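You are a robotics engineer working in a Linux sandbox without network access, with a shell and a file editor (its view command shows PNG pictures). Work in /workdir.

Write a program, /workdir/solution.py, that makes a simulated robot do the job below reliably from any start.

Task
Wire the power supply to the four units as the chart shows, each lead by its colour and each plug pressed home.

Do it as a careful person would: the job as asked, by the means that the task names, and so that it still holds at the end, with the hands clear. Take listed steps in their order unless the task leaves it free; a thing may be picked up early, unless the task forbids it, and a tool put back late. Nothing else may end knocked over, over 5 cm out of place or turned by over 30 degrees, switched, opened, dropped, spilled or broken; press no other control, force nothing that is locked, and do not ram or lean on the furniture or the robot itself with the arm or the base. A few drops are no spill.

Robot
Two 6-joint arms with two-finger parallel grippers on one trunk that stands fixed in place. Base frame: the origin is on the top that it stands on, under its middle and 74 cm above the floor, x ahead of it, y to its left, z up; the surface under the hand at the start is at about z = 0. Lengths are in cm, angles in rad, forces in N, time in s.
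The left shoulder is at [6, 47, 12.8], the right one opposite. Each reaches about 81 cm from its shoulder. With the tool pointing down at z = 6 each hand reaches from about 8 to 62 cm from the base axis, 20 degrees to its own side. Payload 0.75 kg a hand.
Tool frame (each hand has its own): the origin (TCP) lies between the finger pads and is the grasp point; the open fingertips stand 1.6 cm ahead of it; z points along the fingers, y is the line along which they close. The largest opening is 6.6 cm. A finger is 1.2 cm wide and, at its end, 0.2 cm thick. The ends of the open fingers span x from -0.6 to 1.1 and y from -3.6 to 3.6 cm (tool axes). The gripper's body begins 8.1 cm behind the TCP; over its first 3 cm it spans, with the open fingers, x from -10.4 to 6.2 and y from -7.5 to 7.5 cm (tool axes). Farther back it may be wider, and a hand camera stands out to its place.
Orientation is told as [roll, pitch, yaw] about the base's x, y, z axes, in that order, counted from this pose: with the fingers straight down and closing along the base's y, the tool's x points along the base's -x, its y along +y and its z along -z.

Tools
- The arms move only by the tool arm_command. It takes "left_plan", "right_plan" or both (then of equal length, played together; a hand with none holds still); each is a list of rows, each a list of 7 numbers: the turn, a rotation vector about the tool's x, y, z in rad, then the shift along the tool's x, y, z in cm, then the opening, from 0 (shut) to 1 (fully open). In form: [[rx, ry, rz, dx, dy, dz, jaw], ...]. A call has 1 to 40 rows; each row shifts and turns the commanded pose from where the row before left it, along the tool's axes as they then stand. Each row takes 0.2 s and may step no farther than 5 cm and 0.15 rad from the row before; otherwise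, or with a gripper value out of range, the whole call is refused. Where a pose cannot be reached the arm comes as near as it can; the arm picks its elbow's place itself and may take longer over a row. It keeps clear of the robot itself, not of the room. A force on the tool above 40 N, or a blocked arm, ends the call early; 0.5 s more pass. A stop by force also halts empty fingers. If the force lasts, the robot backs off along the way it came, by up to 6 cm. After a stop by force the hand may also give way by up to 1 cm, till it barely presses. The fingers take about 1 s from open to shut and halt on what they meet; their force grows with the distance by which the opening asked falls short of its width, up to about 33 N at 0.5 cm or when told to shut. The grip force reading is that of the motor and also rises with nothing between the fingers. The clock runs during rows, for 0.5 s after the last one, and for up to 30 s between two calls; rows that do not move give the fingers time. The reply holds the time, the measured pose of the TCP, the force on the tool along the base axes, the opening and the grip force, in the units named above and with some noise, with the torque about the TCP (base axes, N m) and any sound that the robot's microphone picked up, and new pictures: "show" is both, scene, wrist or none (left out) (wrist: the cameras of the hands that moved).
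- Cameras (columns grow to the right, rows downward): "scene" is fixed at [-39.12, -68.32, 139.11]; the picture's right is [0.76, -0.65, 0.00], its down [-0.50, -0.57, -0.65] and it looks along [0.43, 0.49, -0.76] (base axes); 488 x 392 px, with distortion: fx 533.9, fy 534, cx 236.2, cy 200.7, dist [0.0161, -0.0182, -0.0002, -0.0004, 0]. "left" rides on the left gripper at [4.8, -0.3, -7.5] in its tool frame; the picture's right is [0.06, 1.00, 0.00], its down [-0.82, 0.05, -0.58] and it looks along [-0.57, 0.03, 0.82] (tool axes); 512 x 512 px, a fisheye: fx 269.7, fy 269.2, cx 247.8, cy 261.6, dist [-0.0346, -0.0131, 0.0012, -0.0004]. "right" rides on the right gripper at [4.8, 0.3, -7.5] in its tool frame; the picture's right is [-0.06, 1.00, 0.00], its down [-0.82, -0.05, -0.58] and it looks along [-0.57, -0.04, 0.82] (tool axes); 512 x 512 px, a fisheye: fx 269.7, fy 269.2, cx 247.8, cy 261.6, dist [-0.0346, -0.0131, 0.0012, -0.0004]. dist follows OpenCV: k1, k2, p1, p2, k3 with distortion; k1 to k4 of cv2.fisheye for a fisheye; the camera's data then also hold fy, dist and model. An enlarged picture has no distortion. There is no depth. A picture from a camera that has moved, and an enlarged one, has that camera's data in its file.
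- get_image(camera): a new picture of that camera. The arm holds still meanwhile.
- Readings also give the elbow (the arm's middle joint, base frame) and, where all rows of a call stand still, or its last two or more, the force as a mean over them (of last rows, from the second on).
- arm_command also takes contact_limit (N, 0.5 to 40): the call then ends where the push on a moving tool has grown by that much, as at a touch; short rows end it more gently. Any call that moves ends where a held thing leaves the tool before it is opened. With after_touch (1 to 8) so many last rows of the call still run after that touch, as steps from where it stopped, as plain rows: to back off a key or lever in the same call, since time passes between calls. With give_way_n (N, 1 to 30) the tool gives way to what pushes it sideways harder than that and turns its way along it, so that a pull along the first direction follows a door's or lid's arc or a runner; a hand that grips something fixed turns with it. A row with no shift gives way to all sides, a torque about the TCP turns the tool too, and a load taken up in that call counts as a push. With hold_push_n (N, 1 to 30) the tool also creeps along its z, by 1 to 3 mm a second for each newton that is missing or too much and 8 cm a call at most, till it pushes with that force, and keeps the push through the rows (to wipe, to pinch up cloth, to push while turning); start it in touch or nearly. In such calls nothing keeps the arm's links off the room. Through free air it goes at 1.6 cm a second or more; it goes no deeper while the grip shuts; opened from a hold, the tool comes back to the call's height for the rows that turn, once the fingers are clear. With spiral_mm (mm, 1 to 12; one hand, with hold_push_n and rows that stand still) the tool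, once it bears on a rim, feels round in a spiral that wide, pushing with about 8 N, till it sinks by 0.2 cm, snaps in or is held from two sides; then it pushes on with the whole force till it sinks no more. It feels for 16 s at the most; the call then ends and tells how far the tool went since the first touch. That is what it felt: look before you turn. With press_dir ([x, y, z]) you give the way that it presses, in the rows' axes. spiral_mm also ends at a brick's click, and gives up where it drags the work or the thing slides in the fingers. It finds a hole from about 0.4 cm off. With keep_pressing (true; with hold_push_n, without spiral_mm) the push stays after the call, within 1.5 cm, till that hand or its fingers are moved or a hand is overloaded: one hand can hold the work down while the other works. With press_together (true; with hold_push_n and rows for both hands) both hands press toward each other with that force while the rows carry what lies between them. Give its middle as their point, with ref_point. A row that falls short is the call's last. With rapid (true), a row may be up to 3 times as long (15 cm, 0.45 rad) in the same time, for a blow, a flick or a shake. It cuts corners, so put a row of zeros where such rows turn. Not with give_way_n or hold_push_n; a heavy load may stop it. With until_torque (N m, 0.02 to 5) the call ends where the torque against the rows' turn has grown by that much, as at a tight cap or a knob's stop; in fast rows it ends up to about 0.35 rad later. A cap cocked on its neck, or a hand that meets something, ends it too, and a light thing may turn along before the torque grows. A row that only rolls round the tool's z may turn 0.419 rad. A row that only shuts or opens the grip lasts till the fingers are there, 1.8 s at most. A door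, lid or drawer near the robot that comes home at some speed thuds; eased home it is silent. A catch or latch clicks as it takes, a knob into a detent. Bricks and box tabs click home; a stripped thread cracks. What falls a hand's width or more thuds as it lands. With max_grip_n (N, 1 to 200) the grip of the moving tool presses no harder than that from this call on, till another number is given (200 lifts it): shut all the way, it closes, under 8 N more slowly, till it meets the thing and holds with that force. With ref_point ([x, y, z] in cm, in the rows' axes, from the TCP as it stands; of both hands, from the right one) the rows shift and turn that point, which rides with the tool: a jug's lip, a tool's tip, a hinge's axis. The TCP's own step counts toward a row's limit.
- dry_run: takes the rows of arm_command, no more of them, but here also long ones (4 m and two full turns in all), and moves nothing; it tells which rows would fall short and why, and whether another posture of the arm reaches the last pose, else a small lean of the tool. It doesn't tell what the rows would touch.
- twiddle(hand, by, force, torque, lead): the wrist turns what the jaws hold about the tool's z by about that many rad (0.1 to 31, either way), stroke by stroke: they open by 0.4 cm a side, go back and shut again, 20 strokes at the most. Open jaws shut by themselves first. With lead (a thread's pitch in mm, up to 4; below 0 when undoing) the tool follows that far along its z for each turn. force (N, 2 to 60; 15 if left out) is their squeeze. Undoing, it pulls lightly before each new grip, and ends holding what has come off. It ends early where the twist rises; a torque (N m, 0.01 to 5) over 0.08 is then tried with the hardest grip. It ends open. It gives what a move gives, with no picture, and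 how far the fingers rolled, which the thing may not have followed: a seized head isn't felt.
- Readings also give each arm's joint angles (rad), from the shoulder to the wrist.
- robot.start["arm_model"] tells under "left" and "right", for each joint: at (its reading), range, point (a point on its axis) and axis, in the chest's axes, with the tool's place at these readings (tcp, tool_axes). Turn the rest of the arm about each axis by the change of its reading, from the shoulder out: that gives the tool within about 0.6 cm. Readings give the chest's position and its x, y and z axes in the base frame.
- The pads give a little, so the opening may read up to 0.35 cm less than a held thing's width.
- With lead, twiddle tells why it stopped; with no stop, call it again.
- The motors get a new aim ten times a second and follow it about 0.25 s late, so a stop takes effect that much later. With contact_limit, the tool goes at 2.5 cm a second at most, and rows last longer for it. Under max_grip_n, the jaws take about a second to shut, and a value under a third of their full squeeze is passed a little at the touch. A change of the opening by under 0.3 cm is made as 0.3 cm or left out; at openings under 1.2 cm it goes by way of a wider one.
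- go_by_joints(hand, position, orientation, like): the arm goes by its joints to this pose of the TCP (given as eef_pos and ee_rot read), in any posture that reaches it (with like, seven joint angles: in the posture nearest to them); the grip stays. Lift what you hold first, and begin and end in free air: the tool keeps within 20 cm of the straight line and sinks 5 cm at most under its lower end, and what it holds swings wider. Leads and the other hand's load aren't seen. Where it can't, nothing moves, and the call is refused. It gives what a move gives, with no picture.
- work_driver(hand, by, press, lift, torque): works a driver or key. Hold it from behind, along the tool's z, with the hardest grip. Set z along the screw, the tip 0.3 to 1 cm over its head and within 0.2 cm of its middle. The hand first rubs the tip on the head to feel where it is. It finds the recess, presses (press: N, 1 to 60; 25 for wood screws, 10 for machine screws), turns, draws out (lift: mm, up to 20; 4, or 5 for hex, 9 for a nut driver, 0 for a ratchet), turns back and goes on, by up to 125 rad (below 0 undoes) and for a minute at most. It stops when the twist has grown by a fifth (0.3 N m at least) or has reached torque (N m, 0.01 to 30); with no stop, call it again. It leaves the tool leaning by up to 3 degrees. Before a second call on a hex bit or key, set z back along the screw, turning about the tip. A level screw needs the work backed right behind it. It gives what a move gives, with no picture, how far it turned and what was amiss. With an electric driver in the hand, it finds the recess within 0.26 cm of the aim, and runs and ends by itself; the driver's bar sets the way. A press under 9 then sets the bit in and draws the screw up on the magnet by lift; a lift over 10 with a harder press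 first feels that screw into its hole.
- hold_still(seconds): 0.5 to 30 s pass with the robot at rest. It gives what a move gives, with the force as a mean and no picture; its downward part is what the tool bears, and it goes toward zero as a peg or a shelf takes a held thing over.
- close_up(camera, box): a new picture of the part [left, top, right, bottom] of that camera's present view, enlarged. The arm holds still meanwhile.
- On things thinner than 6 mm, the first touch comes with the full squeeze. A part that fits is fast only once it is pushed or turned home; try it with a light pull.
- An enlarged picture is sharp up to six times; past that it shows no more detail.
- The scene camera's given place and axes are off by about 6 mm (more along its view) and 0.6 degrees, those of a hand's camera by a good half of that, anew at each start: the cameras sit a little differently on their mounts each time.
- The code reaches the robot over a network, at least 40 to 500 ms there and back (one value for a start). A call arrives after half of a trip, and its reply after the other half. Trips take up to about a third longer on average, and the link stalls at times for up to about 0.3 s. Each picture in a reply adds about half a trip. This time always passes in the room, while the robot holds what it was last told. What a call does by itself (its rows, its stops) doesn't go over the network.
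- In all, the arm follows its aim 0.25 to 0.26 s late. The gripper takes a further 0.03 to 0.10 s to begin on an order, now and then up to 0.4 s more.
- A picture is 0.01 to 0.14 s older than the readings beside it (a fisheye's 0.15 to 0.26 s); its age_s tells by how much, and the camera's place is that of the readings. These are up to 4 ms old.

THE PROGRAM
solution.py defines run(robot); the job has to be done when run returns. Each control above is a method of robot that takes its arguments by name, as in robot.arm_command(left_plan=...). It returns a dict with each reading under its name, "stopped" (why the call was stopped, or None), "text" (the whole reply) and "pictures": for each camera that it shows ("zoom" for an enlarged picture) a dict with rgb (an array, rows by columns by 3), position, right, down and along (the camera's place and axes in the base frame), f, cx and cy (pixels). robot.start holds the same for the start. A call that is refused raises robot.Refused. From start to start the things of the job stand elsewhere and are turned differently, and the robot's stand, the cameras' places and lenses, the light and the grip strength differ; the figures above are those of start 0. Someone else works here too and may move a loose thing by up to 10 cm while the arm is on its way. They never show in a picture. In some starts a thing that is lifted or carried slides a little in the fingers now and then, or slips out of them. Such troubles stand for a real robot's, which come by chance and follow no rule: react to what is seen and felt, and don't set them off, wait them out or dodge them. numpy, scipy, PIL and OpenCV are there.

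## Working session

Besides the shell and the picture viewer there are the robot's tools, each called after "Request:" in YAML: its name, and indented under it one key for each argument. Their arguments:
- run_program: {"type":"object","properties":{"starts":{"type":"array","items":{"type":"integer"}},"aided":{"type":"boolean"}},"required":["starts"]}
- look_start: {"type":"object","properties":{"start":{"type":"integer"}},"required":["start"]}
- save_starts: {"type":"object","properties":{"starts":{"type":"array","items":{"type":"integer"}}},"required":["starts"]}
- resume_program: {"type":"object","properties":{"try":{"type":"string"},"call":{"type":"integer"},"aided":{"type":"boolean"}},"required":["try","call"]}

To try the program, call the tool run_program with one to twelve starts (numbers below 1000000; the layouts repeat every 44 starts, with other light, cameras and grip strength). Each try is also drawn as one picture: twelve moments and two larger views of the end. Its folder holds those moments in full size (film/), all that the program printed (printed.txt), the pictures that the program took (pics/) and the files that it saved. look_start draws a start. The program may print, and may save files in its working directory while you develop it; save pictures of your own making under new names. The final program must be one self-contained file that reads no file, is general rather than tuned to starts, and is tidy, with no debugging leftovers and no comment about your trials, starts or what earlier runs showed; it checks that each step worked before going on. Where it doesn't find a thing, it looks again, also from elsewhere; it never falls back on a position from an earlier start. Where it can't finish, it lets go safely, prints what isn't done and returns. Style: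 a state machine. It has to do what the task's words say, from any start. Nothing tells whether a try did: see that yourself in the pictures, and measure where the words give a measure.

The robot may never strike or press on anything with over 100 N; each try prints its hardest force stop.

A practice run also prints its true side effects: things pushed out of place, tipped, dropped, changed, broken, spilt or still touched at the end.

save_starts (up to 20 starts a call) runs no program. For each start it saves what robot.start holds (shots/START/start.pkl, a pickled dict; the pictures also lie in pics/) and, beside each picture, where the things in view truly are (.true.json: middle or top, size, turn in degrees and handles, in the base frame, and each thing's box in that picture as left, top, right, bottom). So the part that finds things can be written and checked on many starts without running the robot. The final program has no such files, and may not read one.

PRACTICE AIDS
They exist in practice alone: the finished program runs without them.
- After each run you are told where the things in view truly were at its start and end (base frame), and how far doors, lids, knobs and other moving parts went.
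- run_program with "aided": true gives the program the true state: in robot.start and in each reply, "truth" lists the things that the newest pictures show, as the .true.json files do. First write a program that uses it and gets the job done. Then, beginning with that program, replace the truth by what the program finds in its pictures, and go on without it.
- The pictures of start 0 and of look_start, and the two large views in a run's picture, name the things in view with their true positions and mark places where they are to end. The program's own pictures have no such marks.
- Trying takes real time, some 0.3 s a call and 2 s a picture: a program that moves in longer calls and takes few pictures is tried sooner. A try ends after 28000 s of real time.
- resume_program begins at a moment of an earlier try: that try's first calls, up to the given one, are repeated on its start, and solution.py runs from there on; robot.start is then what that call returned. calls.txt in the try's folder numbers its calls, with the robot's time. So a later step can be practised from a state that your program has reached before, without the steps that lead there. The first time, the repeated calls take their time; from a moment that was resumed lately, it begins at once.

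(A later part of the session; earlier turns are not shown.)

```bash
cd /workdir && cat src/80_job.py
```

```text
# ---------------------------------------------------------------- the job

class State(Enum):
    FIND_BASE = auto()
    CALIBRATE = auto()
    READ_CHART = auto()
    SURVEY = auto()
    CHOOSE_LEAD = auto()
    FIND_PLUGS = auto()
    MAKE_PLAN = auto()
    PICK = auto()
    RELAY = auto()
    CARRY = auto()
    INSERT = auto()
    PRESS = auto()
    RELEASE = auto()
    INSPECT = auto()
    REGRIP = auto()
    VERIFY = auto()
    RECOVER = auto()
    FINISH = auto()


LOW_HOVER, ENTRY_DEPTH, HOME_GAP = 1.5, 0.22, 0.17
ENTRY_FORCE, PRESS_FORCE, MOST_FORCE = 13.0, 23.0, 32.0
ROUNDS_PER_LEAD, ROUNDS_PER_SOCKET = 12, 4

# Where the pin feels for the hole: along the fingers and across them, from the place aimed at.
PECKS = ((0, 0), (0.28, 0), (-0.28, 0), (0, 0.22), (0, -0.22), (0.55, 0), (-0.55, 0))
# A plug that leans jams, so one that sticks is rocked by these steps along the fingers under a growing push.
ROCKING = (0.0, 0.4, -0.8, 1.1, -1.4, 0.7)


def backed(pose, distance):
    return pose.shifted(-distance * pose.R[:, 2])


def outward(side):
    return np.array([1.0, 1.0 if side == "left" else -1.0, 1.0])


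class Job:
    """The state machine. Each state's method checks its own work and returns the next state."""

    def __init__(self, robot):
        self.cell = Cell(robot)
        self.room, self.calibration = self.cell.room, self.cell.calibration
        self.arm = self.wiring = self.colour = self.tactics = self.plan = self.aside = None
        self.number = self.seat = self.mouth = None
        self.unchecked, self.confirmed, self.verified = [], set(), False
        self.base_found, self.calibrated, self.surveyed = False, set(), False
        self.hints = {colour: [] for colour in HUES}
        self.rounds = Counter()

    def run(self):
        state = State.FIND_BASE
        while state is not None:
            try:
                state = getattr(self, state.name.lower())()
            except (Setback, self.cell.robot.Refused) as setback:
                print(f"{state.name}: {setback}")
                self.rounds["setbacks"] += 1
                state = None if state is State.FINISH else State.RECOVER if self.rounds["setbacks"] < 40 \
                    else State.FINISH

    # ------------------------------------------------------------ helpers

    def _park(self, arm):
        pose = Pose(tool_axes(0.0), outward(arm.side) * [30.0, 44.0, 30.0])
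        if norm(arm.tool().p - pose.p) > 3:
            arm.travel(pose, FULL_OPENING)

    def _use(self, side):
        """Hands the work to that arm, with the other one out of its way."""
        if self.arm is not self.cell.arms[side]:
            self._park(self.cell.arms[SIDES[1 - SIDES.index(side)]])
            self.arm = self.cell.arms[side]
        return self.arm

    def _nearest_arm(self, point):
        def distance(arm):
            return norm((point - arm.kinematics.shoulder)[:2]) - (10 if arm is self.arm else 0)

        return self._use(min(self.cell.arms.values(), key=distance).side)

    def _finder(self, views, colour=None):
        return PlugFinder(views, colour or self.colour, self.calibration.base())

    def _open_sockets(self, colour):
        return [number for number in self.wiring[colour] if number not in self.room.seated]

    def _plausible(self, plug, views):
        """Rules out the chart's dots and lines, and what floats in the air."""
        sight_lines = np.linspace([view.pose.p for view in views], plug.centre, 30)
        return plug.score > 0.7 and self.room.to_chart(sight_lines).min() > 0.4 \
            and (plug.centre[2] < 3.2 or self.room.to_base(plug.centre) < 10)

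    def _doubt(self, number):
        self.confirmed.discard(number)
        self.unchecked += [] if number in self.unchecked else [number]

    def _note_plugs(self, views):
        """Brings the room's plugs up to date with the views; returns the loose ones that they show, by colour."""
        room, shown = self.room, {}
        for colour, sockets in self.wiring.items():
            finder = self._finder(views, colour)
            found = [plug for plug in finder.search() if self._plausible(plug, views)] \
                if self._open_sockets(colour) else []
            for number in sockets:
                within = 3.5 if number in room.seated else 1.2
                standing = [plug for plug in found if norm(plug.centre - room.home(number).at(-0.3)) < within]
                found = [plug for plug in found if plug not in standing]
                if standing and number not in room.seated:
                    room.seated[number] = colour
                    self._doubt(number)
            wanted = len(self._open_sockets(colour))
            for number in sockets:
                if len(found) > wanted and number in room.seated:
                    self._doubt(number)
            shown[colour] = found[:wanted]
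            kept = [plug for plug in room.loose[colour] if not finder.would_show(plug)]
            if colour != self.colour:
                found = [plug for plug in found if all(norm(plug.centre - old.centre) > 2.5 for old in kept)]
            kept = [plug for plug in kept if all(norm(plug.centre - new.centre) > 2.5 for new in found)]
            room.loose[colour] = (found + kept)[:wanted]
        return shown

    # ------------------------------------------------------------ getting to know the place

    def find_base(self):
        arms = self.cell.arms.values()
        self.base_found = self.rounds["setbacks"] == 0 and any(
            self.cell.find_base(arm, self.cell.first_picture(arm)) for arm in arms)
        for place, arm in itertools.product(([24.0, 24.0, 30.0], [32.0, 12.0, 28.0]), arms):
            if not self.base_found:
                start = arm.tool()
                arm.nudge(UP * max(0.0, place[2] - start.p[2]), stride=3.0)
                arm.glide(Pose(tool_axes(0.0), outward(arm.side) * place), FULL_OPENING)
                self.base_found = self.cell.find_base(arm, self.cell.picture(arm))
        return State.CALIBRATE if self.base_found else State.FINISH

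    def calibrate(self):
        """Sights the base from the most telling poses till each camera's place on its hand is known."""
        for side in ("right", "left"):
            arm, sightings = self._use(side), 0
            for _ in range(7):
                if side in self.calibrated:
                    break
                targets = self.calibration.base()([[x, 0.0, TOP] for x in (0.0, -7.0 * outward(side)[1])])
                viewpoints = [pair for target in targets
                              for pair in self.cell.viewpoints(arm, target, 21.0, pitches=(35, 0, -35))]
                view = self.cell.visit(arm, [(0.3 * cost + 3 * np.log(self.calibration.doubt(side, pose)), pose)
                                             for cost, pose in viewpoints])
                sightings += view is not None and view.marks > 0
                if sightings >= 3 and self.calibration.doubt(side) < 0.13 or sightings >= 5:
                    self.calibrated.add(side)
            if sightings >= 3:
                self.calibrated.add(side)
            if side not in self.calibrated:
                raise Setback(f"the {side} camera does not make out the base")
        return State.READ_CHART

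    def read_chart(self):
        arm, views = self._use("left"), []
        for x, distance in ((0, 34), (10, 30), (-10, 30), (18, 28), (-16, 28), (5, 40)):
            target = self.calibration.base()([x, 21.0, 11.0])
            facing = self.calibration.base().R[:, 1]
            viewpoints = self.cell.viewpoints(arm, target, distance, pitches=(-20, -35))
            view = self.cell.visit(arm, [(cost + 6 * angle_between(pose.R[:2, 2], facing[:2]), pose)
                                         for cost, pose in viewpoints])
            views += [] if view is None else [view]
            chart = find_chart(views)
            if chart is not None and wiring_of(chart[1]) is not None:
                self.room.chart, self.wiring = chart[0], wiring_of(chart[1])
                return State.SURVEY
        raise Setback("the chart cannot be read")

    def survey(self):
        for x in (24.0, -26.0):
            target = self.calibration.base()([x, -8.0, 0.0])
            self._note_plugs(self.cell.look_round(self._nearest_arm(target), target, 32.0))
        self.surveyed = True
        return State.CHOOSE_LEAD

    # ------------------------------------------------------------ one plug after another

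    def choose_lead(self):
        """The leads of the inner supply sockets go first, as their cords would be hardest to get past later."""
        if self.unchecked:
            return State.INSPECT
        waiting = [colour for colour in HUES if self._open_sockets(colour) and self.rounds[colour] < ROUNDS_PER_LEAD]
        if not waiting:
            return State.VERIFY

        def rank(colour):
            x = SOCKETS[self.wiring[colour][0], 0]
            return self.rounds[colour] // 6, len(self._open_sockets(colour)), abs(x), -x

        self.colour = min(waiting, key=rank)
        self.rounds[self.colour] += 1
        self.verified = False
        return State.FIND_PLUGS

    def find_plugs(self):
        known = self.room.loose[self.colour]
        places = ([np.mean([plug.centre for plug in known], axis=0)] if known else []) + self.hints[self.colour]
        sweep = self.calibration.base()([(x, y, 0.0) for x in (0, -20, 20, -36, 34) for y in (-14, 4)])
        if places:
            sweep = sweep[np.argsort(norm(sweep - places[0], axis=1))]
        for target in places + list(sweep):
            for _ in range(2):
                shown = self._note_plugs(self.cell.look_round(self._nearest_arm(target), target, 22.0))[self.colour]
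                if self.unchecked:
                    return State.INSPECT
                if not shown:
                    break
                middle = np.mean([plug.centre for plug in shown], axis=0)
                if norm(middle - target) < 10:
                    return State.MAKE_PLAN
                target = middle
        raise Setback(f"no loose {self.colour} plug is to be seen")

    def make_plan(self):
        self.tactics = Tactics(self.room, self.colour, self.wiring[self.colour])
        plans = self.tactics.direct_plans()
        if min((plan.cost for plan in plans), default=np.inf) > 11:
            plans += self.tactics.relay_plans()
        if not plans:
            raise Setback(f"the {self.colour} plug is out of the hands' reach")
        self.plan = min(plans, key=lambda plan: (plan.socket is None and plan.cost > RELAY_COST, plan.cost))
        return State.PICK

    def _sight_loose(self, plug, enlarged):
        """The plug as the hand's camera now shows it; it may have moved, as the hand pushes its cord."""
        view = self.cell.picture(self.arm)
        finder = self._finder([view])
        seen = finder.fit(Guesses([plug], 1.0, 0.3))
        if seen.score < 0.8:
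            twins = [other for other in self.room.plugs(self.colour) if other is not self.plan.plug]
            seen = max([seen] + [other for other in finder.search() if norm(other.centre - plug.centre) < 7
                                 and all(norm(other.centre - twin.centre) > 2 for twin in twins)],
                       key=lambda other: other.score)
        if enlarged:
            finder = self._finder([self.cell.close_up(self.arm, view, seen.centre, 2.8)])
            seen = finder.sharpen(finder.fit(Guesses([seen], 0.6, 0.2)))
        if seen.score < 0.7 or angle_between(seen.axis, self.plan.plug.axis) > 0.7:
            raise Setback(f"the {self.colour} plug is not where it was")
        return seen.settled(view.pose.p)

    def _reach_round(self):
        """Steers the open fingers round the planned plug by sight, the more slowly if it moves; returns the plug."""
        arm, plug, grasp = self.arm, self.plan.plug, self.plan.grasp
        gap = APPROACH
        for stage in range(9):
            before, plug = plug, self._sight_loose(plug, enlarged=gap == 0)
            goal = grasp_pose(plug, grasp.pose.R[:, 1], grasp.angle)
            off = goal.local(arm.tool().p)
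            slack = 0.3 if stage < 5 else 0.45
            if gap == 0 and abs(off[0]) < slack and abs(off[1]) < 0.5 and off[2] > -slack - 0.1 \
                    and norm(goal.offset_to(arm.tool())[3:]) < 0.4 * slack:
                return plug
            if arm.planner.clearance(goal.R[None], goal.p[None], PINCH_OPENING, but=self.plan.plug.centre)[0] < -0.2:
                raise Setback(f"the {self.colour} plug lies too close to something")
            restless = norm(plug.centre - before.centre) > 0.6 or abs(off[1]) > 0.6
            gaps = (3.0,) if stage == 0 else (1.5,) if restless else (1.2, 0.3, 0.0) if gap > 2 else (0.3, 0.0) \
                if gap > 0 else (0.0,)
            for gap in gaps:
                arm.steer(backed(goal, gap), 1.0 if gap > 1 else 0.8)
        raise Setback(f"the {self.colour} plug keeps moving away")

    def pick(self):
        arm = self._use(self.plan.side)
        arm.travel(backed(self.plan.grasp.pose, APPROACH), PINCH_OPENING)
        plug = self._reach_round()
        self.aside = self.tactics.aside(self.plan.plug, arm.tool())
        held = plug.moved(arm.tool().inverse())
        arm.grip(0.0)
        if not arm.holds_plug():
            raise Setback(f"the fingers did not close on the {self.colour} plug alone")
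        arm.held, self.number = held, self.plan.socket
        self.rounds["aims"] = self.rounds["rescues"] = 0
        self.room.loose[self.colour].remove(self.plan.plug)
        self.hints[self.colour] = [self.plan.plug.centre]
        arm.nudge(4 * UP, stride=2.0)
        self._check_hold()
        return State.RELAY if self.plan.socket is None else State.CARRY

    def _check_hold(self):
        if not self.arm.holds_plug():
            self.arm.held = None
            self.hints[self.colour].insert(0, self.arm.tool().p * [1, 1, 0])
            raise Setback(f"the {self.colour} plug has slipped from the fingers")

    def _anchor(self):
        """Where the cord is tied down, if the lead's other plug is seated."""
        ends = [self.room.home(number) for number in self.wiring[self.colour] if number in self.room.seated]
        return ends[0].at(RELIEF_END) if ends else None

    def _let_go(self):
        """Opens and draws back along the fingers, so that no cord stays hooked between them."""
        arm = self.arm
        arm.held = None
        arm.relax()
        arm.grip(PINCH_OPENING)
        arm.nudge(0.5 * UP - APPROACH * arm.tool().R[:, 2], stride=2.5)

    def relay(self):
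        """Lays the held plug down on the planned spot."""
        arm, spot = self.arm, self.plan.spot
        turned = turn(UP * np.arctan2(spot.axis[1], spot.axis[0])) @ lying_grasp(arm.grasp_angle())[0].R
        pose = seating_pose(arm.held, spot, turned)
        arm.travel(pose.shifted(3.0 * UP), anchor=self._anchor())
        for gap in (1.0, 0.15):
            arm.steer(pose.shifted(gap * UP), 0.9)
        self._check_hold()
        self.room.loose[self.colour].append(spot)
        self._let_go()
        return State.CHOOSE_LEAD

    def carry(self):
        """Takes the plug over its socket. A first plug goes high, and its twin is let down on a chosen spot."""
        arm = self.arm
        delivery = self.tactics.delivery(arm.side, arm.tool(), arm.held, self.number, self.aside)
        if not np.isfinite(delivery.cost):
            raise Setback(f"the {self.colour} plug cannot be seated as it is held")
        if delivery.hang is not None:
            self.room.loose[self.colour] = []
            arm.travel(delivery.hang.shifted(HANG_HEIGHT * UP), heights=(HANG_HEIGHT,), rest=4)
            self._check_hold()
            arm.glide(delivery.hang.shifted(TOUCHDOWN_HEIGHT * UP), stride=2.0)
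            self.hints[self.colour] = [delivery.landing]
        arm.travel(delivery.seat.shifted(HIGH_HOVER * UP), anchor=self._anchor(), stride=3.0)
        self._check_hold()
        self.seat = delivery.seat
        return State.INSERT

    # ------------------------------------------------------------ seating a plug

    def _over(self, place, gap):
        """The tool's pose with the held plug upright and its pin's tip that far above place."""
        return seating_pose(self.arm.held, Plug(place + (PIN_TIP + gap) * UP, -UP), self.seat.R)

    def _take_sight(self):
        """Looks how the plug sits in the fingers and where the socket's mouth is by the arm's own reckoning.

        Returns how far the pin is from where it was thought to be."""
        arm = self.arm
        view = self.cell.look(arm)
        self.mouth = arm.reckoning(view)(self.room.socket(self.number))
        to_view = arm.reckoning(view).inverse() @ arm.tool()
        guess = arm.held.moved(to_view)
        finder = self._finder([self.cell.close_up(arm, view, guess.at(0.2), 2.8)])
        seen = finder.fit(Guesses([guess], 0.5, 0.1))
        if seen.score < 0.78:
            slid = [Plug(guess.at(slide), turn(swing * to_view.R[:, 1]) @ guess.axis)
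                    for slide in (-0.8, 0.0, 0.8) for swing in (-0.6, -0.3, 0.0, 0.3, 0.6)]
            seen = finder.fit(Guesses(slid, 0.4, 0.3))
        if seen.score < 0.78:
            return np.inf
        seen = finder.sharpen(seen)
        arm.held = seen.moved(to_view.inverse())
        return norm(seen.tip - guess.tip)

    def _take_aim(self):
        """Comes down to hover over the socket, till two looks in a row agree on the pin."""
        arm = self.arm
        self._take_sight()
        for _ in range(2):
            seat = self._over(self.mouth, -HOME_DEPTH)
            if np.isinf(arm.planner.cost(seat.R[None], seat.p[None], arm.opening(), room=-0.1)[0]):
                raise Setback(f"the {self.colour} plug has turned too far in the fingers")
            arm.steer(self._over(self.mouth, LOW_HOVER), stride=2.0)
            self._check_hold()
            if self._take_sight() < 0.35:
                return

    def _peck(self, place):
        """Lowers the pin onto place, steering as it goes; returns the height at which a light push leaves its tip."""
        arm, over = self.arm, self._over(place, 0.0)
        for gap in (0.7, 0.4, 0.25, 0.25, 0.2, 0.2):
            off = arm.tool().offset_to(over.shifted(gap * UP))
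            miss = arm.plug().tip - place
            if miss[2] < 0.45 and norm(miss[:2]) < 0.09:
                break
            arm.nudge(0.75 * (gap * UP - miss), 0.75 * off[3:] * (gap > 0.3))
        arm.bear_down(over, ENTRY_FORCE, over.p[2] - 2 * ENTRY_DEPTH)
        return arm.plug().tip[2]

    def insert(self):
        arm, felt = self.arm, []
        self.rounds["aims"] += 1
        if self.rounds["aims"] > 3:
            raise Setback(f"the {self.colour} plug does not go into socket {SOCKET_NAMES[self.number]}")
        self._take_aim()
        closing = self.seat.R[:, 1]
        for ahead, aside in PECKS[:3 if self.rounds["aims"] == 1 else None]:
            place = self.mouth + ahead * np.cross(closing, UP) + aside * closing
            place[2] = max(felt, default=place[2])
            felt.append(self._peck(place))
            if felt[-1] < place[2] - ENTRY_DEPTH:
                self.mouth = place
                return State.PRESS
            arm.relax()
            arm.nudge(1.0 * UP)
        arm.nudge(2.0 * UP)
        return State.INSERT

    def press(self):
        """Pushes the plug down till it has come to its stop or slips in the fingers."""
        arm, over = self.arm, self._over(self.mouth, 0.0)
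        home = over.p[2] - HOME_DEPTH
        try:
            arm.bear_down(over, PRESS_FORCE, home - 0.3)
            for sway in ROCKING:
                if arm.tool().p[2] < home + HOME_GAP:
                    break
                arm.lean(np.clip(MOST_FORCE - arm.push(), 0, 2.5), np.r_[sway * cord_side(over.R), 0, 0, 0])
            if arm.tool().p[2] > home - 0.3:
                arm.bear_down(over, min(arm.push() + 4, MOST_FORCE), home - 0.3)
        except Setback as setback:
            print(f"PRESS: {setback}")
        arm.relax()
        if np.isfinite(self._take_sight()) and arm.plug().tip[2] > self.mouth[2] - ENTRY_DEPTH and arm.holds_plug():
            arm.nudge(3.0 * UP)
            return State.INSERT
        return State.RELEASE

    def release(self):
        self.room.seated[self.number] = self.colour
        self._doubt(self.number)
        self._let_go()
        return State.INSPECT

    def _sight_seated(self, view):
        """The plug that stands in the socket as an enlarged picture shows it; None if it shows none."""
        home = self.room.home(self.number)
        finder = self._finder([self.cell.close_up(self.arm, view, home.at(-0.4), 2.8)])
        seen = finder.fit(Guesses([home, Plug(home.at(-0.4), -UP)], np.diag([0.08, 0.08, 0.5]), 0.15, PIN_TIP))
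        if seen.score < 0.6:
            return None
        seen = finder.sharpen(seen)
        sight, miss = seen.at(BODY_FRONT) - view.pose.p, home.centre - seen.at(BODY_FRONT)
        shift = sight * (miss[:2] @ sight[:2]) / (sight[:2] @ sight[:2])
        return seen.moved(Pose(p=shift)) if norm((miss - shift)[:2]) < 0.4 and norm(shift) < 1.5 else None

    def _views_of(self, plug):
        """Views that show the plug from the side along with the base's print: from here if that will do, then others."""
        arm, lines = self.arm, []
        camera = arm.tool() @ self.calibration.mount(arm.side)
        line = plug.centre - camera.p
        if norm(line) < 30 and 0.25 < -unit(line)[2] < 0.8 and angle_between(line, camera.R[:, 2]) < rad(40):
            lines.append(line)
            yield self.cell.look(arm)
        for _ in range(3):
            arm = self._nearest_arm(plug.centre)
            view = self.cell.visit(arm, self.cell.viewpoints(arm, plug.centre, 24.0, taken=lines, pitches=(-25, 64)))
            if view is not None:
                lines.append(plug.centre - view.pose.p)
                yield view

    def inspect(self):
        """Looks whether a plug stands in its socket with its shoulder down on the top."""
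        number = self.number = min(self.unchecked, key=lambda n: norm(self.room.socket(n) - self.arm.tool().p))
        self.unchecked.remove(number)
        self.colour = self.room.seated[number]
        sightings = (self._sight_seated(view) for view in self._views_of(self.room.home(number)) if view.marks)
        plug = next(filter(None, sightings), None)
        if plug is None:
            del self.room.seated[number]
            self.hints[self.colour].insert(0, self.room.socket(number))
        elif plug.at(BODY_FRONT)[2] < TOP + HOME_GAP:
            self.confirmed.add(number)
        elif self.rounds[number] < ROUNDS_PER_SOCKET:
            self.rounds[number] += 1
            self.verified = False
            self._doubt(number)
            return State.REGRIP
        return State.CHOOSE_LEAD

    def regrip(self):
        """Takes a plug that stands proud by its strain relief, where the fingers cannot slide down it."""
        options = []
        for arm, held in itertools.product(self.cell.arms.values(), map(held_by_relief, SEATING_ANGLES[:4])):
            costs, R, p = arm.planner.seatings(self.number, held)
            costs += 2 * (arm is not self.arm) + 0.5 * norm(rotvec_of(R @ arm.tool().R.T), axis=1)
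            options.append((costs.min(), arm.side, held, Pose(R[costs.argmin()], p[costs.argmin()])))
        cost, side, held, self.seat = min(options, key=lambda option: option[0])
        if np.isinf(cost):
            raise Setback(f"the plug in socket {SOCKET_NAMES[self.number]} is out of the hands' reach")
        arm = self._use(side)
        arm.travel(backed(self.seat.shifted(0.5 * UP), APPROACH), PINCH_OPENING)
        for gaps in ((3.0,), (1.2, 0.3, 0.0), (0.0, 0.0)):
            view = self.cell.look(arm)
            plug = self._sight_seated(view)
            if plug is None:
                raise Setback(f"the plug in socket {SOCKET_NAMES[self.number]} is not to be seen")
            self.mouth, relief = arm.reckoning(view)([self.room.socket(self.number), plug.at(RELIEF_GRIP)])
            for gap in gaps:
                arm.steer(backed(Pose(self.seat.R, relief - self.seat.R @ held.at(RELIEF_GRIP)), gap), 0.85)
        arm.grip(0.0)
        if arm.opening() < 0.35:
            raise Setback(f"the fingers missed the plug in socket {SOCKET_NAMES[self.number]}")
        arm.held = Plug(arm.tool().local(relief) * [1, 0, 1] - RELIEF_GRIP * held.axis, held.axis)
        return State.PRESS

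    # ------------------------------------------------------------ ending

    def verify(self):
        """Has every plug inspected once more after the last handling of any."""
        if self.verified:
            return State.FINISH
        self.verified = True
        for number in self.room.seated:
            self._doubt(number)
        return State.CHOOSE_LEAD

    def recover(self):
        """Frees the working hand, laying down what it holds, and takes up the work where it stands."""
        arm = self.arm
        if arm is not None and arm.held is not None and arm.holds_plug() and self.rounds["rescues"] < 2:
            self.rounds["rescues"] += 1
            arm.relax()
            arm.nudge(3.0 * UP, stride=2.0)
            spot = self.tactics.resting_place(arm.side, arm.plug(), arm.grasp_angle())[1]
            if spot is not None:
                self.plan = self.plan._replace(spot=spot)
                return State.RELAY
        if arm is not None and (arm.tool().p[2] < 12 or arm.jaw == 0):
            self._let_go()
        if not self.base_found:
            return State.FIND_BASE
        if len(self.calibrated) < 2:
            return State.CALIBRATE
        if self.wiring is None:
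            return State.READ_CHART
        return State.CHOOSE_LEAD if self.surveyed else State.SURVEY

    def finish(self):
        for number, name in enumerate(SOCKET_NAMES):
            if number not in self.confirmed:
                print(f"Not done: socket {name} has no plug that is seen to be home.")
        if self.arm is not None and self.arm.jaw == 0:
            self._let_go()
        for arm in self.cell.arms.values() if self.base_found else ():
            self._park(arm)
        return None


def run(robot):
    Job(robot).run()
```

```bash
cd /workdir && cat src/10_geometry.py src/20_view.py src/50_kinematics.py src/55_calibration.py src/60_room.py
```

```text
"""Wires the power supply to the four units as the chart shows. Lengths are in cm, angles in rad."""
import copy
import itertools
from collections import Counter, namedtuple
from enum import Enum, auto

import cv2
import numpy as np
from PIL import Image, ImageDraw, ImageFont
from scipy import ndimage
from scipy.linalg import block_diag
from scipy.optimize import least_squares
from scipy.spatial.distance import cdist
from scipy.spatial.transform import Rotation

# ---------------------------------------------------------------- geometry

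UP = np.array([0.0, 0.0, 1.0])
FINGERS_DOWN = np.diag([-1.0, 1.0, -1.0])
rad = np.radians
norm = np.linalg.norm


def unit(v):
    v = np.asarray(v, float)
    return v / (norm(v, axis=-1, keepdims=True) + 1e-12)


def turn(rotvec):
    return Rotation.from_rotvec(np.array(rotvec, float)).as_matrix()


def rotvec_of(R):
    return Rotation.from_matrix(R).as_rotvec()


def turns_about(axis, angles):
    return Rotation.from_rotvec(np.multiply.outer(angles, axis)).as_matrix()


def level(heading):
    """The horizontal direction with that heading."""
    return np.stack([np.cos(heading), np.sin(heading), 0 * heading], axis=-1)


def heading_of(v):
    return np.arctan2(v[..., 1], v[..., 0])


def wrapped(angle):
    return (angle + np.pi) % (2 * np.pi) - np.pi


def angle_between(a, b):
    return np.arccos(np.clip(np.sum(unit(a) * unit(b), axis=-1), -1, 1))


def turn_onto(a, b):
    """The smallest rotation that takes direction a to direction b."""
    return turn(unit(np.cross(a, b)) * angle_between(a, b))


def across(axis):
    """Two unit vectors square to axis and to each other."""
    u = unit(np.cross(axis, UP if abs(axis[2]) < 0.9 else [1.0, 0.0, 0.0]))
    return u, np.cross(axis, u)


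def tool_axes(yaw, pitch=0.0):
    """Tool axes turned by yaw; a positive pitch points the fingers toward the camera's side."""
    return turn(UP * yaw) @ turn([0, pitch, 0]) @ FINGERS_DOWN


class Pose:
    """A rigid transform: axes as the columns of R, origin at p."""

    def __init__(self, R=np.eye(3), p=(0, 0, 0)):
        self.R, self.p = np.array(R, float), np.array(p, float)

    def __matmul__(self, other):
        return Pose(self.R @ other.R, self.R @ other.p + self.p)

    def __call__(self, points):
        return np.asarray(points, float) @ self.R.T + self.p

    def local(self, points):
        return (np.asarray(points, float) - self.p) @ self.R

    def inverse(self):
        return Pose(self.R.T, -self.R.T @ self.p)

    def shifted(self, shift):
        return Pose(self.R, self.p + shift)

    def nudged(self, x):
        """Shifted by x[:3] and turned about its own origin by x[3:], both in outer axes."""
        return Pose(turn(x[3:]) @ self.R, self.p + x[:3])

    def offset_to(self, other):
        return np.r_[other.p - self.p, rotvec_of(other.R @ self.R.T)]


# ---------------------------------------------------------------- pictures

# Corners of one finger: x, distance from its pad's plane, z (tool axes).
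FINGER_HULL = np.array([(-0.6, -0.03, 1.65), (0.8, -0.03, 1.65), (0.8, 0.2, 1.65), (-0.6, 0.2, 1.65),
                        (2.35, 0.45, -4.3), (2.4, 2.55, -4.3), (-2.8, 0.45, -4.6), (2.2, 2.9, -5.0),
                        (-2.0, 0.7, -7.2), (1.8, 0.7, -7.2), (1.8, 2.9, -7.2)])

# Each lead's colour as (red minus green, yellow minus blue) once the light's tint is taken out.
HUES = {"red": (0.66, 0.34), "blue": (-0.2, -0.58), "yellow": (0.13, 0.72), "green": (-0.42, 0.13)}


class View:
    """One picture with its lens and the best estimate of where it was taken from."""

    def __init__(self, picture, mount=None, opening=0.0, light=None):
        self.rgb = np.ascontiguousarray(picture["rgb"], np.uint8)
        self.size = np.array(self.rgb.shape[1::-1])
        self.focal = np.array([picture["f"], picture.get("fy", picture["f"])], float)
        self.centre = np.array([picture["cx"], picture["cy"]], float)
        self.fisheye = picture.get("model") == "fisheye"
        self.dist = np.array(picture.get("dist", np.zeros(4)), float)
        axes = np.column_stack([picture["right"], picture["down"], picture["along"]])
        self.pose = Pose(Rotation.from_matrix(axes).as_matrix(), picture["position"])
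        self.free = np.ones(self.rgb.shape[:2], np.uint8)
        if self.fisheye:
            rows, cols = np.indices(self.free.shape)
            self.free[np.hypot(cols - self.centre[0], rows - self.centre[1]) > 1.02 * self.focal[0]] = 0
        if mount is not None:
            self._mask_gripper(mount, opening)
        self.light = self._light() if light is None else light
        self.marks = 0
        self._outlines = {}

    def _light(self):
        """The colour of the picture's bright parts."""
        value = self.rgb.max(axis=2)
        white = np.percentile(value, 90)
        bright = self.rgb[value >= 0.5 * white] + 1.0
        return np.median(bright / bright.mean(axis=1, keepdims=True), axis=0) * (white + 1)

    def colour_depth(self, colour):
        """For each pixel, how many pixels it lies inside (above 0) or outside a patch of that colour."""
        if colour not in self._outlines:
            tinted = cv2.GaussianBlur(self.rgb.astype(np.float32), (0, 0), 0.6 if self.fisheye else 1.0) / self.light
            r, g, b = np.moveaxis(tinted / (tinted.max(axis=2, keepdims=True) + 0.05), 2, 0)
            hue = complex(*HUES[colour])
            ratio = ((r - g) + 1j * ((r + g) / 2 - b)) / hue
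            share = ratio.real - 2 * np.maximum(np.abs(ratio.imag) - 0.16, 0)
            share = cv2.resize(share.astype(np.float32), None, fx=2, fy=2)
            inside = (share > 0.52).astype(np.uint8)
            inside = cv2.morphologyEx(inside, cv2.MORPH_OPEN, np.ones((3, 3), np.uint8))
            holes, count = ndimage.label(inside == 0)
            inside[(np.bincount(holes.ravel()) < 60)[holes]] = 1
            depth = np.where(inside, cv2.distanceTransform(inside, cv2.DIST_L2, 5) - 0.5,
                             0.5 - np.minimum(cv2.distanceTransform(1 - inside, cv2.DIST_L2, 5), 400))
            self._outlines[colour] = cv2.resize(depth / 2, tuple(self.size), interpolation=cv2.INTER_AREA)
        return self._outlines[colour]

    def blobs(self, colour, least=1.5):
        """The thickest places of the patches of that colour: pixels and radii in pixels."""
        depth = cv2.GaussianBlur(self.colour_depth(colour), (0, 0), 0.7)
        rows, cols = np.nonzero((depth >= least) & (depth >= ndimage.maximum_filter(depth, 5)) & (self.free > 0))
        found = np.zeros((0, 3))
        for spot in sorted(zip(cols, rows, depth[rows, cols] + 0.5), key=lambda spot: -spot[2]):
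            if np.all(norm(found[:, :2] - spot[:2], axis=1) > 2.5 * found[:, 2]):
                found = np.vstack([found, spot])
        return found[:, :2], found[:, 2]

    def _bend(self, r):
        """Radius in the picture, in focal lengths, of a ray's angle (fisheye) or tangent (otherwise)."""
        k, r2 = self.dist, r * r
        if self.fisheye:
            return r * (1 + r2 * (k[0] + r2 * (k[1] + r2 * (k[2] + r2 * k[3]))))
        r2 = np.minimum(r2, 1.0)
        return r * (1 + r2 * (k[0] + r2 * k[1]))

    def pixels_of_local(self, c):
        side = np.hypot(c[..., 0], c[..., 1]) + 1e-9
        if self.fisheye:
            r = self._bend(np.minimum(np.arctan2(side, c[..., 2]), 1.5))
        else:
            r = self._bend(side / np.maximum(c[..., 2], 1e-2))
        return c[..., :2] * (r / side)[..., None] * self.focal + self.centre

    def pixels(self, points, pose=None):
        return self.pixels_of_local((pose or self.pose).local(points))

    def rays(self, pixels):
        xy = (np.asarray(pixels, float) - self.centre) / self.focal
        bent = norm(xy, axis=-1) + 1e-9
        r = bent.copy()
        for _ in range(6):
            r = np.minimum(r + bent - self._bend(r), 1.5 if self.fisheye else np.inf)
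        angle = r if self.fisheye else np.arctan(r)
        local = np.concatenate([xy * (np.sin(angle) / bent)[..., None], np.cos(angle)[..., None]], axis=-1)
        return local @ self.pose.R.T

    def on_plane(self, pixels, height):
        rays = self.rays(pixels)
        return self.pose.p + rays * ((height - self.pose.p[2]) / np.minimum(rays[..., 2:], -1e-3))

    def sample(self, image, pixels, outside=0):
        uv = np.asarray(pixels, np.float32)
        grid = uv if uv.ndim == 3 else uv.reshape(-1, 1, 2)
        values = cv2.remap(image, grid, None, cv2.INTER_LINEAR, borderValue=outside)
        return values.reshape(uv.shape[:-1] + image.shape[2:])

    def shows(self, points):
        """Whether the points fall inside the picture and clear of the gripper."""
        return self.sample(self.free, self.pixels(np.atleast_2d(points))) > 0

    def _mask_gripper(self, mount, opening):
        for side in (-1, 1):
            corners = (FINGER_HULL + [0, opening / 2, 0]) * [1, side, 1]
            for a, b, c in itertools.combinations(mount.local(corners), 3):
                outline = np.concatenate([np.linspace(p, q, 8) for p, q in ((a, b), (b, c), (c, a))])
                outline = outline[outline[:, 2] > 0.3]
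                if len(outline) > 2:
                    polygon = np.clip(self.pixels_of_local(outline), -9000, 9000)
                    cv2.fillPoly(self.free, [np.round(polygon).astype(np.int32)], 0)


# ---------------------------------------------------------------- arm kinematics

JOINTS = [0, 1, 3, 4, 5, 6]
JOINT_YIELD = np.array([15.0, 3.4, 3.4, 13.0, 11.0, 100.0]) * 1e-5  # rad per N cm


class Kinematics:
    """Six joints: waist, shoulder, elbow and a wrist whose three axes meet."""

    def __init__(self, model, chest):
        self.at = np.array(model["at"])[JOINTS]
        self.low, self.high = np.array(model["range"])[JOINTS].T
        self.points = chest(np.array(model["point"])[JOINTS])
        self.axes = unit(np.array(model["axis"])[JOINTS] @ chest.R.T)
        self.tool = chest @ Pose(Rotation.from_matrix(np.array(model["tool_axes"]).T).as_matrix(), model["tcp"])
        self.shoulder, elbow, wrist = self.points[[1, 2, 4]]
        self.upper, self.fore = norm(elbow - self.shoulder), norm(wrist - elbow)
        self.hand = norm(self.tool.p - wrist)
        self.sense = np.sign(self.axes[0, 2])
        self.zero = np.zeros(6)
        self.zero = wrapped(self.at - self.solve(self.tool.R, self.tool.p)[0])

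    def forward(self, q):
        """The tool's pose, and the joints' points and axes."""
        chain, points, axes = Pose(), [], []
        for angle, point, axis in zip(q - self.at, self.points, self.axes):
            points.append(chain(point))
            axes.append(chain.R @ axis)
            R = turn(axis * angle)
            chain = chain @ Pose(R, point - R @ point)
        return chain @ self.tool, np.array(points), np.array(axes)

    def give(self, q, force):
        """The shift and turn by which the commanded pose has to lead the tool for it to press with that force."""
        tool, points, axes = self.forward(q)
        jacobian = np.c_[np.cross(axes, tool.p - points), axes].T
        return jacobian @ (JOINT_YIELD * (force @ jacobian[:3]))

    def solve(self, R, p):
        """Joint angles, elbow, wrist and the reach to spare for tool poses (any number at once)."""
        z = R[..., 2]
        wrist = p - self.hand * z
        d = wrist - self.shoulder
        heading, span = np.arctan2(d[..., 1], d[..., 0]), norm(d, axis=-1)
        rise = np.arcsin(d[..., 2] / span) + np.arccos(
            np.clip((self.upper ** 2 + span ** 2 - self.fore ** 2) / (2 * self.upper * span), -1, 1))
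        out = level(heading)
        side = np.cross(UP, out)
        elbow = self.shoulder + self.upper * (np.cos(rise)[..., None] * out + np.sin(rise)[..., None] * UP)
        fore = unit(wrist - elbow)
        dip = np.arctan2(-fore[..., 2], np.sum(fore * out, axis=-1))
        hinge = unit(np.cross(fore, z))
        roll = np.arctan2(np.sum(np.cross(side, hinge) * fore, axis=-1), np.sum(side * hinge, axis=-1))
        y = R[..., 1]
        spin = np.arctan2(np.sum(np.cross(hinge, y) * z, axis=-1), np.sum(hinge * y, axis=-1))
        q = np.stack([self.sense * heading, -rise, dip + rise, self.sense * roll, angle_between(fore, z),
                      self.sense * spin], axis=-1)
        return wrapped(q + self.zero), elbow, wrist, self.upper + self.fore - span


# ---------------------------------------------------------------- self-calibration

SIDES = ("left", "right")
ARM_SPREAD = np.r_[rad([1.2, 1.0, 1.0, 2.5, 2.0, 2.5]), 0.35, 0.35, 0.6, rad([0.4] * 3)]
SIGHT_NOISE = np.r_[[0.05] * 3, rad([0.2] * 3)]


class Calibration:
    """Kalman filter over each arm's joint offsets and camera mount, and the machine base's x, y and turn."""

    def __init__(self, kinematics, mounts):
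        self.kinematics, self.mounts = kinematics, mounts
        self.x = np.zeros(27)
        self.cov = np.diag(np.r_[ARM_SPREAD, ARM_SPREAD, 1, 1, 1] ** 2)

    @staticmethod
    def _block(side):
        return np.arange(12) + 12 * SIDES.index(side)

    def offsets(self, side):
        return self.x[self._block(side)[:6]]

    def base(self, x=None):
        x = self.x if x is None else x
        return Pose(turn(UP * x[26]), [x[24], x[25], 0.0])

    def mount(self, side, x=None):
        return self.mounts[side].nudged((self.x if x is None else x)[self._block(side)[6:]])

    def tool(self, side, read, q, x=None):
        """Where the tool truly is when it reads as read, at joint angles q."""
        kinematics, offsets = self.kinematics[side], (self.x if x is None else x)[self._block(side)[:6]]
        return kinematics.forward(q + offsets)[0] @ kinematics.forward(q)[0].inverse() @ read

    def place_base(self, pose, spread):
        self.x[24:] = pose.p[0], pose.p[1], np.arctan2(pose.R[1, 0], pose.R[0, 0])
        self.cov[24:], self.cov[:, 24:] = 0, 0
        self.cov[24:, 24:] = np.diag([spread, spread, spread / 20]) ** 2

    def expect(self, side, read, q):
        """The hand camera's pose in the base's frame, its derivative by the state, and its covariance."""
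        def camera(x):
            return self.base(x).inverse() @ self.tool(side, read, q, x) @ self.mount(side, x)

        expected, slope = camera(self.x), np.zeros((6, 27))
        for k in np.r_[self._block(side), 24:27]:
            slope[:, k] = expected.offset_to(camera(self.x + 1e-4 * np.eye(27)[k])) / 1e-4
        return expected, slope, slope @ self.cov @ slope.T + np.diag(SIGHT_NOISE ** 2)

    def doubt(self, side, pose=None):
        """How unsure the camera's place on the hand is, or would be after a sighting from that tool pose."""
        cov = self.cov
        if pose is not None:
            _, slope, spread = self.expect(side, pose, self.kinematics[side].solve(pose.R, pose.p)[0])
            cov = cov - cov @ slope.T @ np.linalg.solve(spread, slope @ cov)
        return np.sqrt(np.diag(cov)[self._block(side)[6:9]].sum())

    def observe(self, side, read, q, camera, cov):
        """Takes in a sighting of the base. Returns False, and learns nothing, if it does not fit."""
        self.cov[24:, 24:] += np.diag([0.02, 0.02, 0.001]) ** 2
        expected, slope, spread = self.expect(side, read, q)
        surprise, weight = expected.offset_to(camera), np.linalg.inv(spread + cov)
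        if surprise @ weight @ surprise > 45:
            return False
        gain = self.cov @ slope.T @ weight
        self.x += gain @ surprise
        self.cov = self.cov - gain @ slope @ self.cov
        self.cov = (self.cov + self.cov.T) / 2
        return True


# ---------------------------------------------------------------- what the hand must keep clear of

# Balls that fill the hand: x, y, z in tool axes and radius. A finger's y counts from its pad.
FINGER_BALLS = np.array([(x, y, z, r) for xs, y, z, r in (
    ((-0.3, 0.45), 0.05, 1.3, 0.3), ((-0.45, 0.6), 0.2, 0.45, 0.45), ((-0.7, 0.7), 0.35, -0.6, 0.65),
    ((-1.0, 0.9), 0.65, -2.0, 0.9), ((-1.4, 1.2), 1.3, -3.9, 1.25), ((-0.7, 0.6), 1.6, -6.0, 1.4)) for x in xs])
HAND_BALLS = np.array([(x, y, -8.25, 1.35) for x in (-2.2, 1.4) for y in np.linspace(-6.3, 6.3, 7)]
                      + [(x, y, z, 1.9) for x, z in ((-9.0, -11.3), (-7.0, -12.6), (-9.2, -13.0)) for y in (-0.8, 0.8)]
                      + [(4.9, 0, -8.0, 1.45), (3.3, 0, -9.2, 1.1), (-4.5, 0, -11.0, 1.6)]
                      + [(0, 0, -11.5, 3.3), (0, 0, -15.5, 3.3), (0, 0, -20.0, 4.0)])
FOREARM_RADIUS = 4.0
CORD_LENGTH = 27.0

# This far to the right of the base's middle the bench holds things of other jobs, up to this height.
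WORKPLACE_END, CLUTTER = 42.0, 10.0


def hand_balls(opening, held=None):
    balls = [(FINGER_BALLS + [0, opening / 2, 0, 0]) * [1, side, 1, 1] for side in (1, -1)] + [HAND_BALLS]
    if held is not None:
        balls.append(np.c_[held.at(np.array([-1.8, -0.7, 0.7, 2.0])), [0.4, 0.65, 0.65, 0.3]])
    return np.vstack(balls)


def beyond(excess):
    """Distance to a solid, from how far a point lies beyond each of its faces."""
    return norm(np.maximum(excess, 0), axis=-1) + np.minimum(excess.max(axis=-1), 0)


def cord_between(first, second):
    """The likely run of a cord from one plug to the other."""
    t = np.linspace(0, 1, 19)[:, None]
    a, b = first.at(RELIEF_END), second.at(RELIEF_END)
    for swell in np.arange(2.0, 20.0):
        run = (1 - t) ** 2 * (a * (1 + 2 * t) - 3 * t * swell * first.axis) \
            + t ** 2 * (b * (3 - 2 * t) - 3 * (1 - t) * swell * second.axis)
        if norm(np.diff(run, axis=0), axis=1).sum() > CORD_LENGTH:
            break
    return np.maximum(run, [-np.inf, -np.inf, CORD_RADIUS])


class Room:
    """The machine base, the chart, the robot's own stands and the leads, as far as they are known."""

    def __init__(self, calibration):
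        self.calibration, self.chart = calibration, None
        self.seated = {}
        self.loose = {colour: [] for colour in HUES}
        self.stands = [(0.0, 0.0, 5.7, 10.5), (-1.0, 0.0, 3.2, 40.0)]
        for kinematics in calibration.kinematics.values():
            self.stands += [(*kinematics.shoulder[:2], 11.0, 1.2), (*kinematics.shoulder[:2], 7.5, 17.0)]

    def supposing(self, colour, loose, number=None):
        """The room as it would be with that lead's loose plugs elsewhere, and one more in the socket number."""
        room = copy.copy(self)
        room.loose = {**self.loose, colour: loose}
        room.seated = self.seated if number is None else {**self.seated, number: colour}
        return room

    def socket(self, number):
        return self.calibration.base()(SOCKETS[number])

    def home(self, number):
        """A plug as it sits when it is pressed home in that socket."""
        return Plug(self.socket(number) + (PIN_TIP - HOME_DEPTH) * UP, -UP)

    def plugs(self, colour):
        return [self.home(number) for number, own in self.seated.items() if own == colour] + self.loose[colour]

    def cords(self, colours=HUES):
        pairs = [self.plugs(colour) for colour in colours]
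        return [cord_between(*pair) for pair in pairs if len(pair) == 2]

    def to_base(self, points):
        local = self.calibration.base().local(points)[..., None, :]
        return beyond(np.maximum(BLOCKS[:, 0] - local, local - BLOCKS[:, 1])).min(axis=-1)

    def to_chart(self, points):
        """Until the chart has been seen, all the space behind the base is kept free for it."""
        chart = self.chart or self.calibration.base() @ Pose(p=[0, BLOCKS[1, 1, 1] - CHART_FRONT, 0])
        x, y, z = np.moveaxis(chart.local(points), -1, 0)
        face = np.maximum(z * np.cos(CHART_LEAN) - (y - CHART_FRONT) * np.sin(CHART_LEAN), z - CHART_HEIGHT)
        return beyond(np.stack([np.abs(x) - CHART_HALF_WIDTH * (1 if self.chart else 2), face], axis=-1))

    def to_cords(self, points, colours=HUES):
        return cdist(points, np.concatenate(self.cords(colours) + [np.full((1, 3), 1e3)])).min(axis=1)

    def distance(self, points, but=None):
        """From the points to the nearest hard thing other than the table and the plug at the place but."""
        points = np.asarray(points, float)
        nearest = np.minimum(self.to_base(points), self.to_chart(points))
        along = self.calibration.base().local(points)[..., 0]
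        nearest = np.minimum(nearest, beyond(np.stack([WORKPLACE_END - along, points[..., 2] - CLUTTER], axis=-1)))
        for x, y, radius, height in self.stands:
            excess = np.stack([norm(points[..., :2] - [x, y], axis=-1) - radius, points[..., 2] - height], axis=-1)
            nearest = np.minimum(nearest, beyond(excess))
        for plug in itertools.chain(*map(self.plugs, HUES)):
            if but is None or norm(plug.centre - but) > 1.1:
                along = np.clip((points - plug.centre) @ plug.axis, -1.7, 1.3)
                nearest = np.minimum(nearest, norm(points - plug.at(along), axis=-1) - BODY_RADIUS)
        return nearest
```

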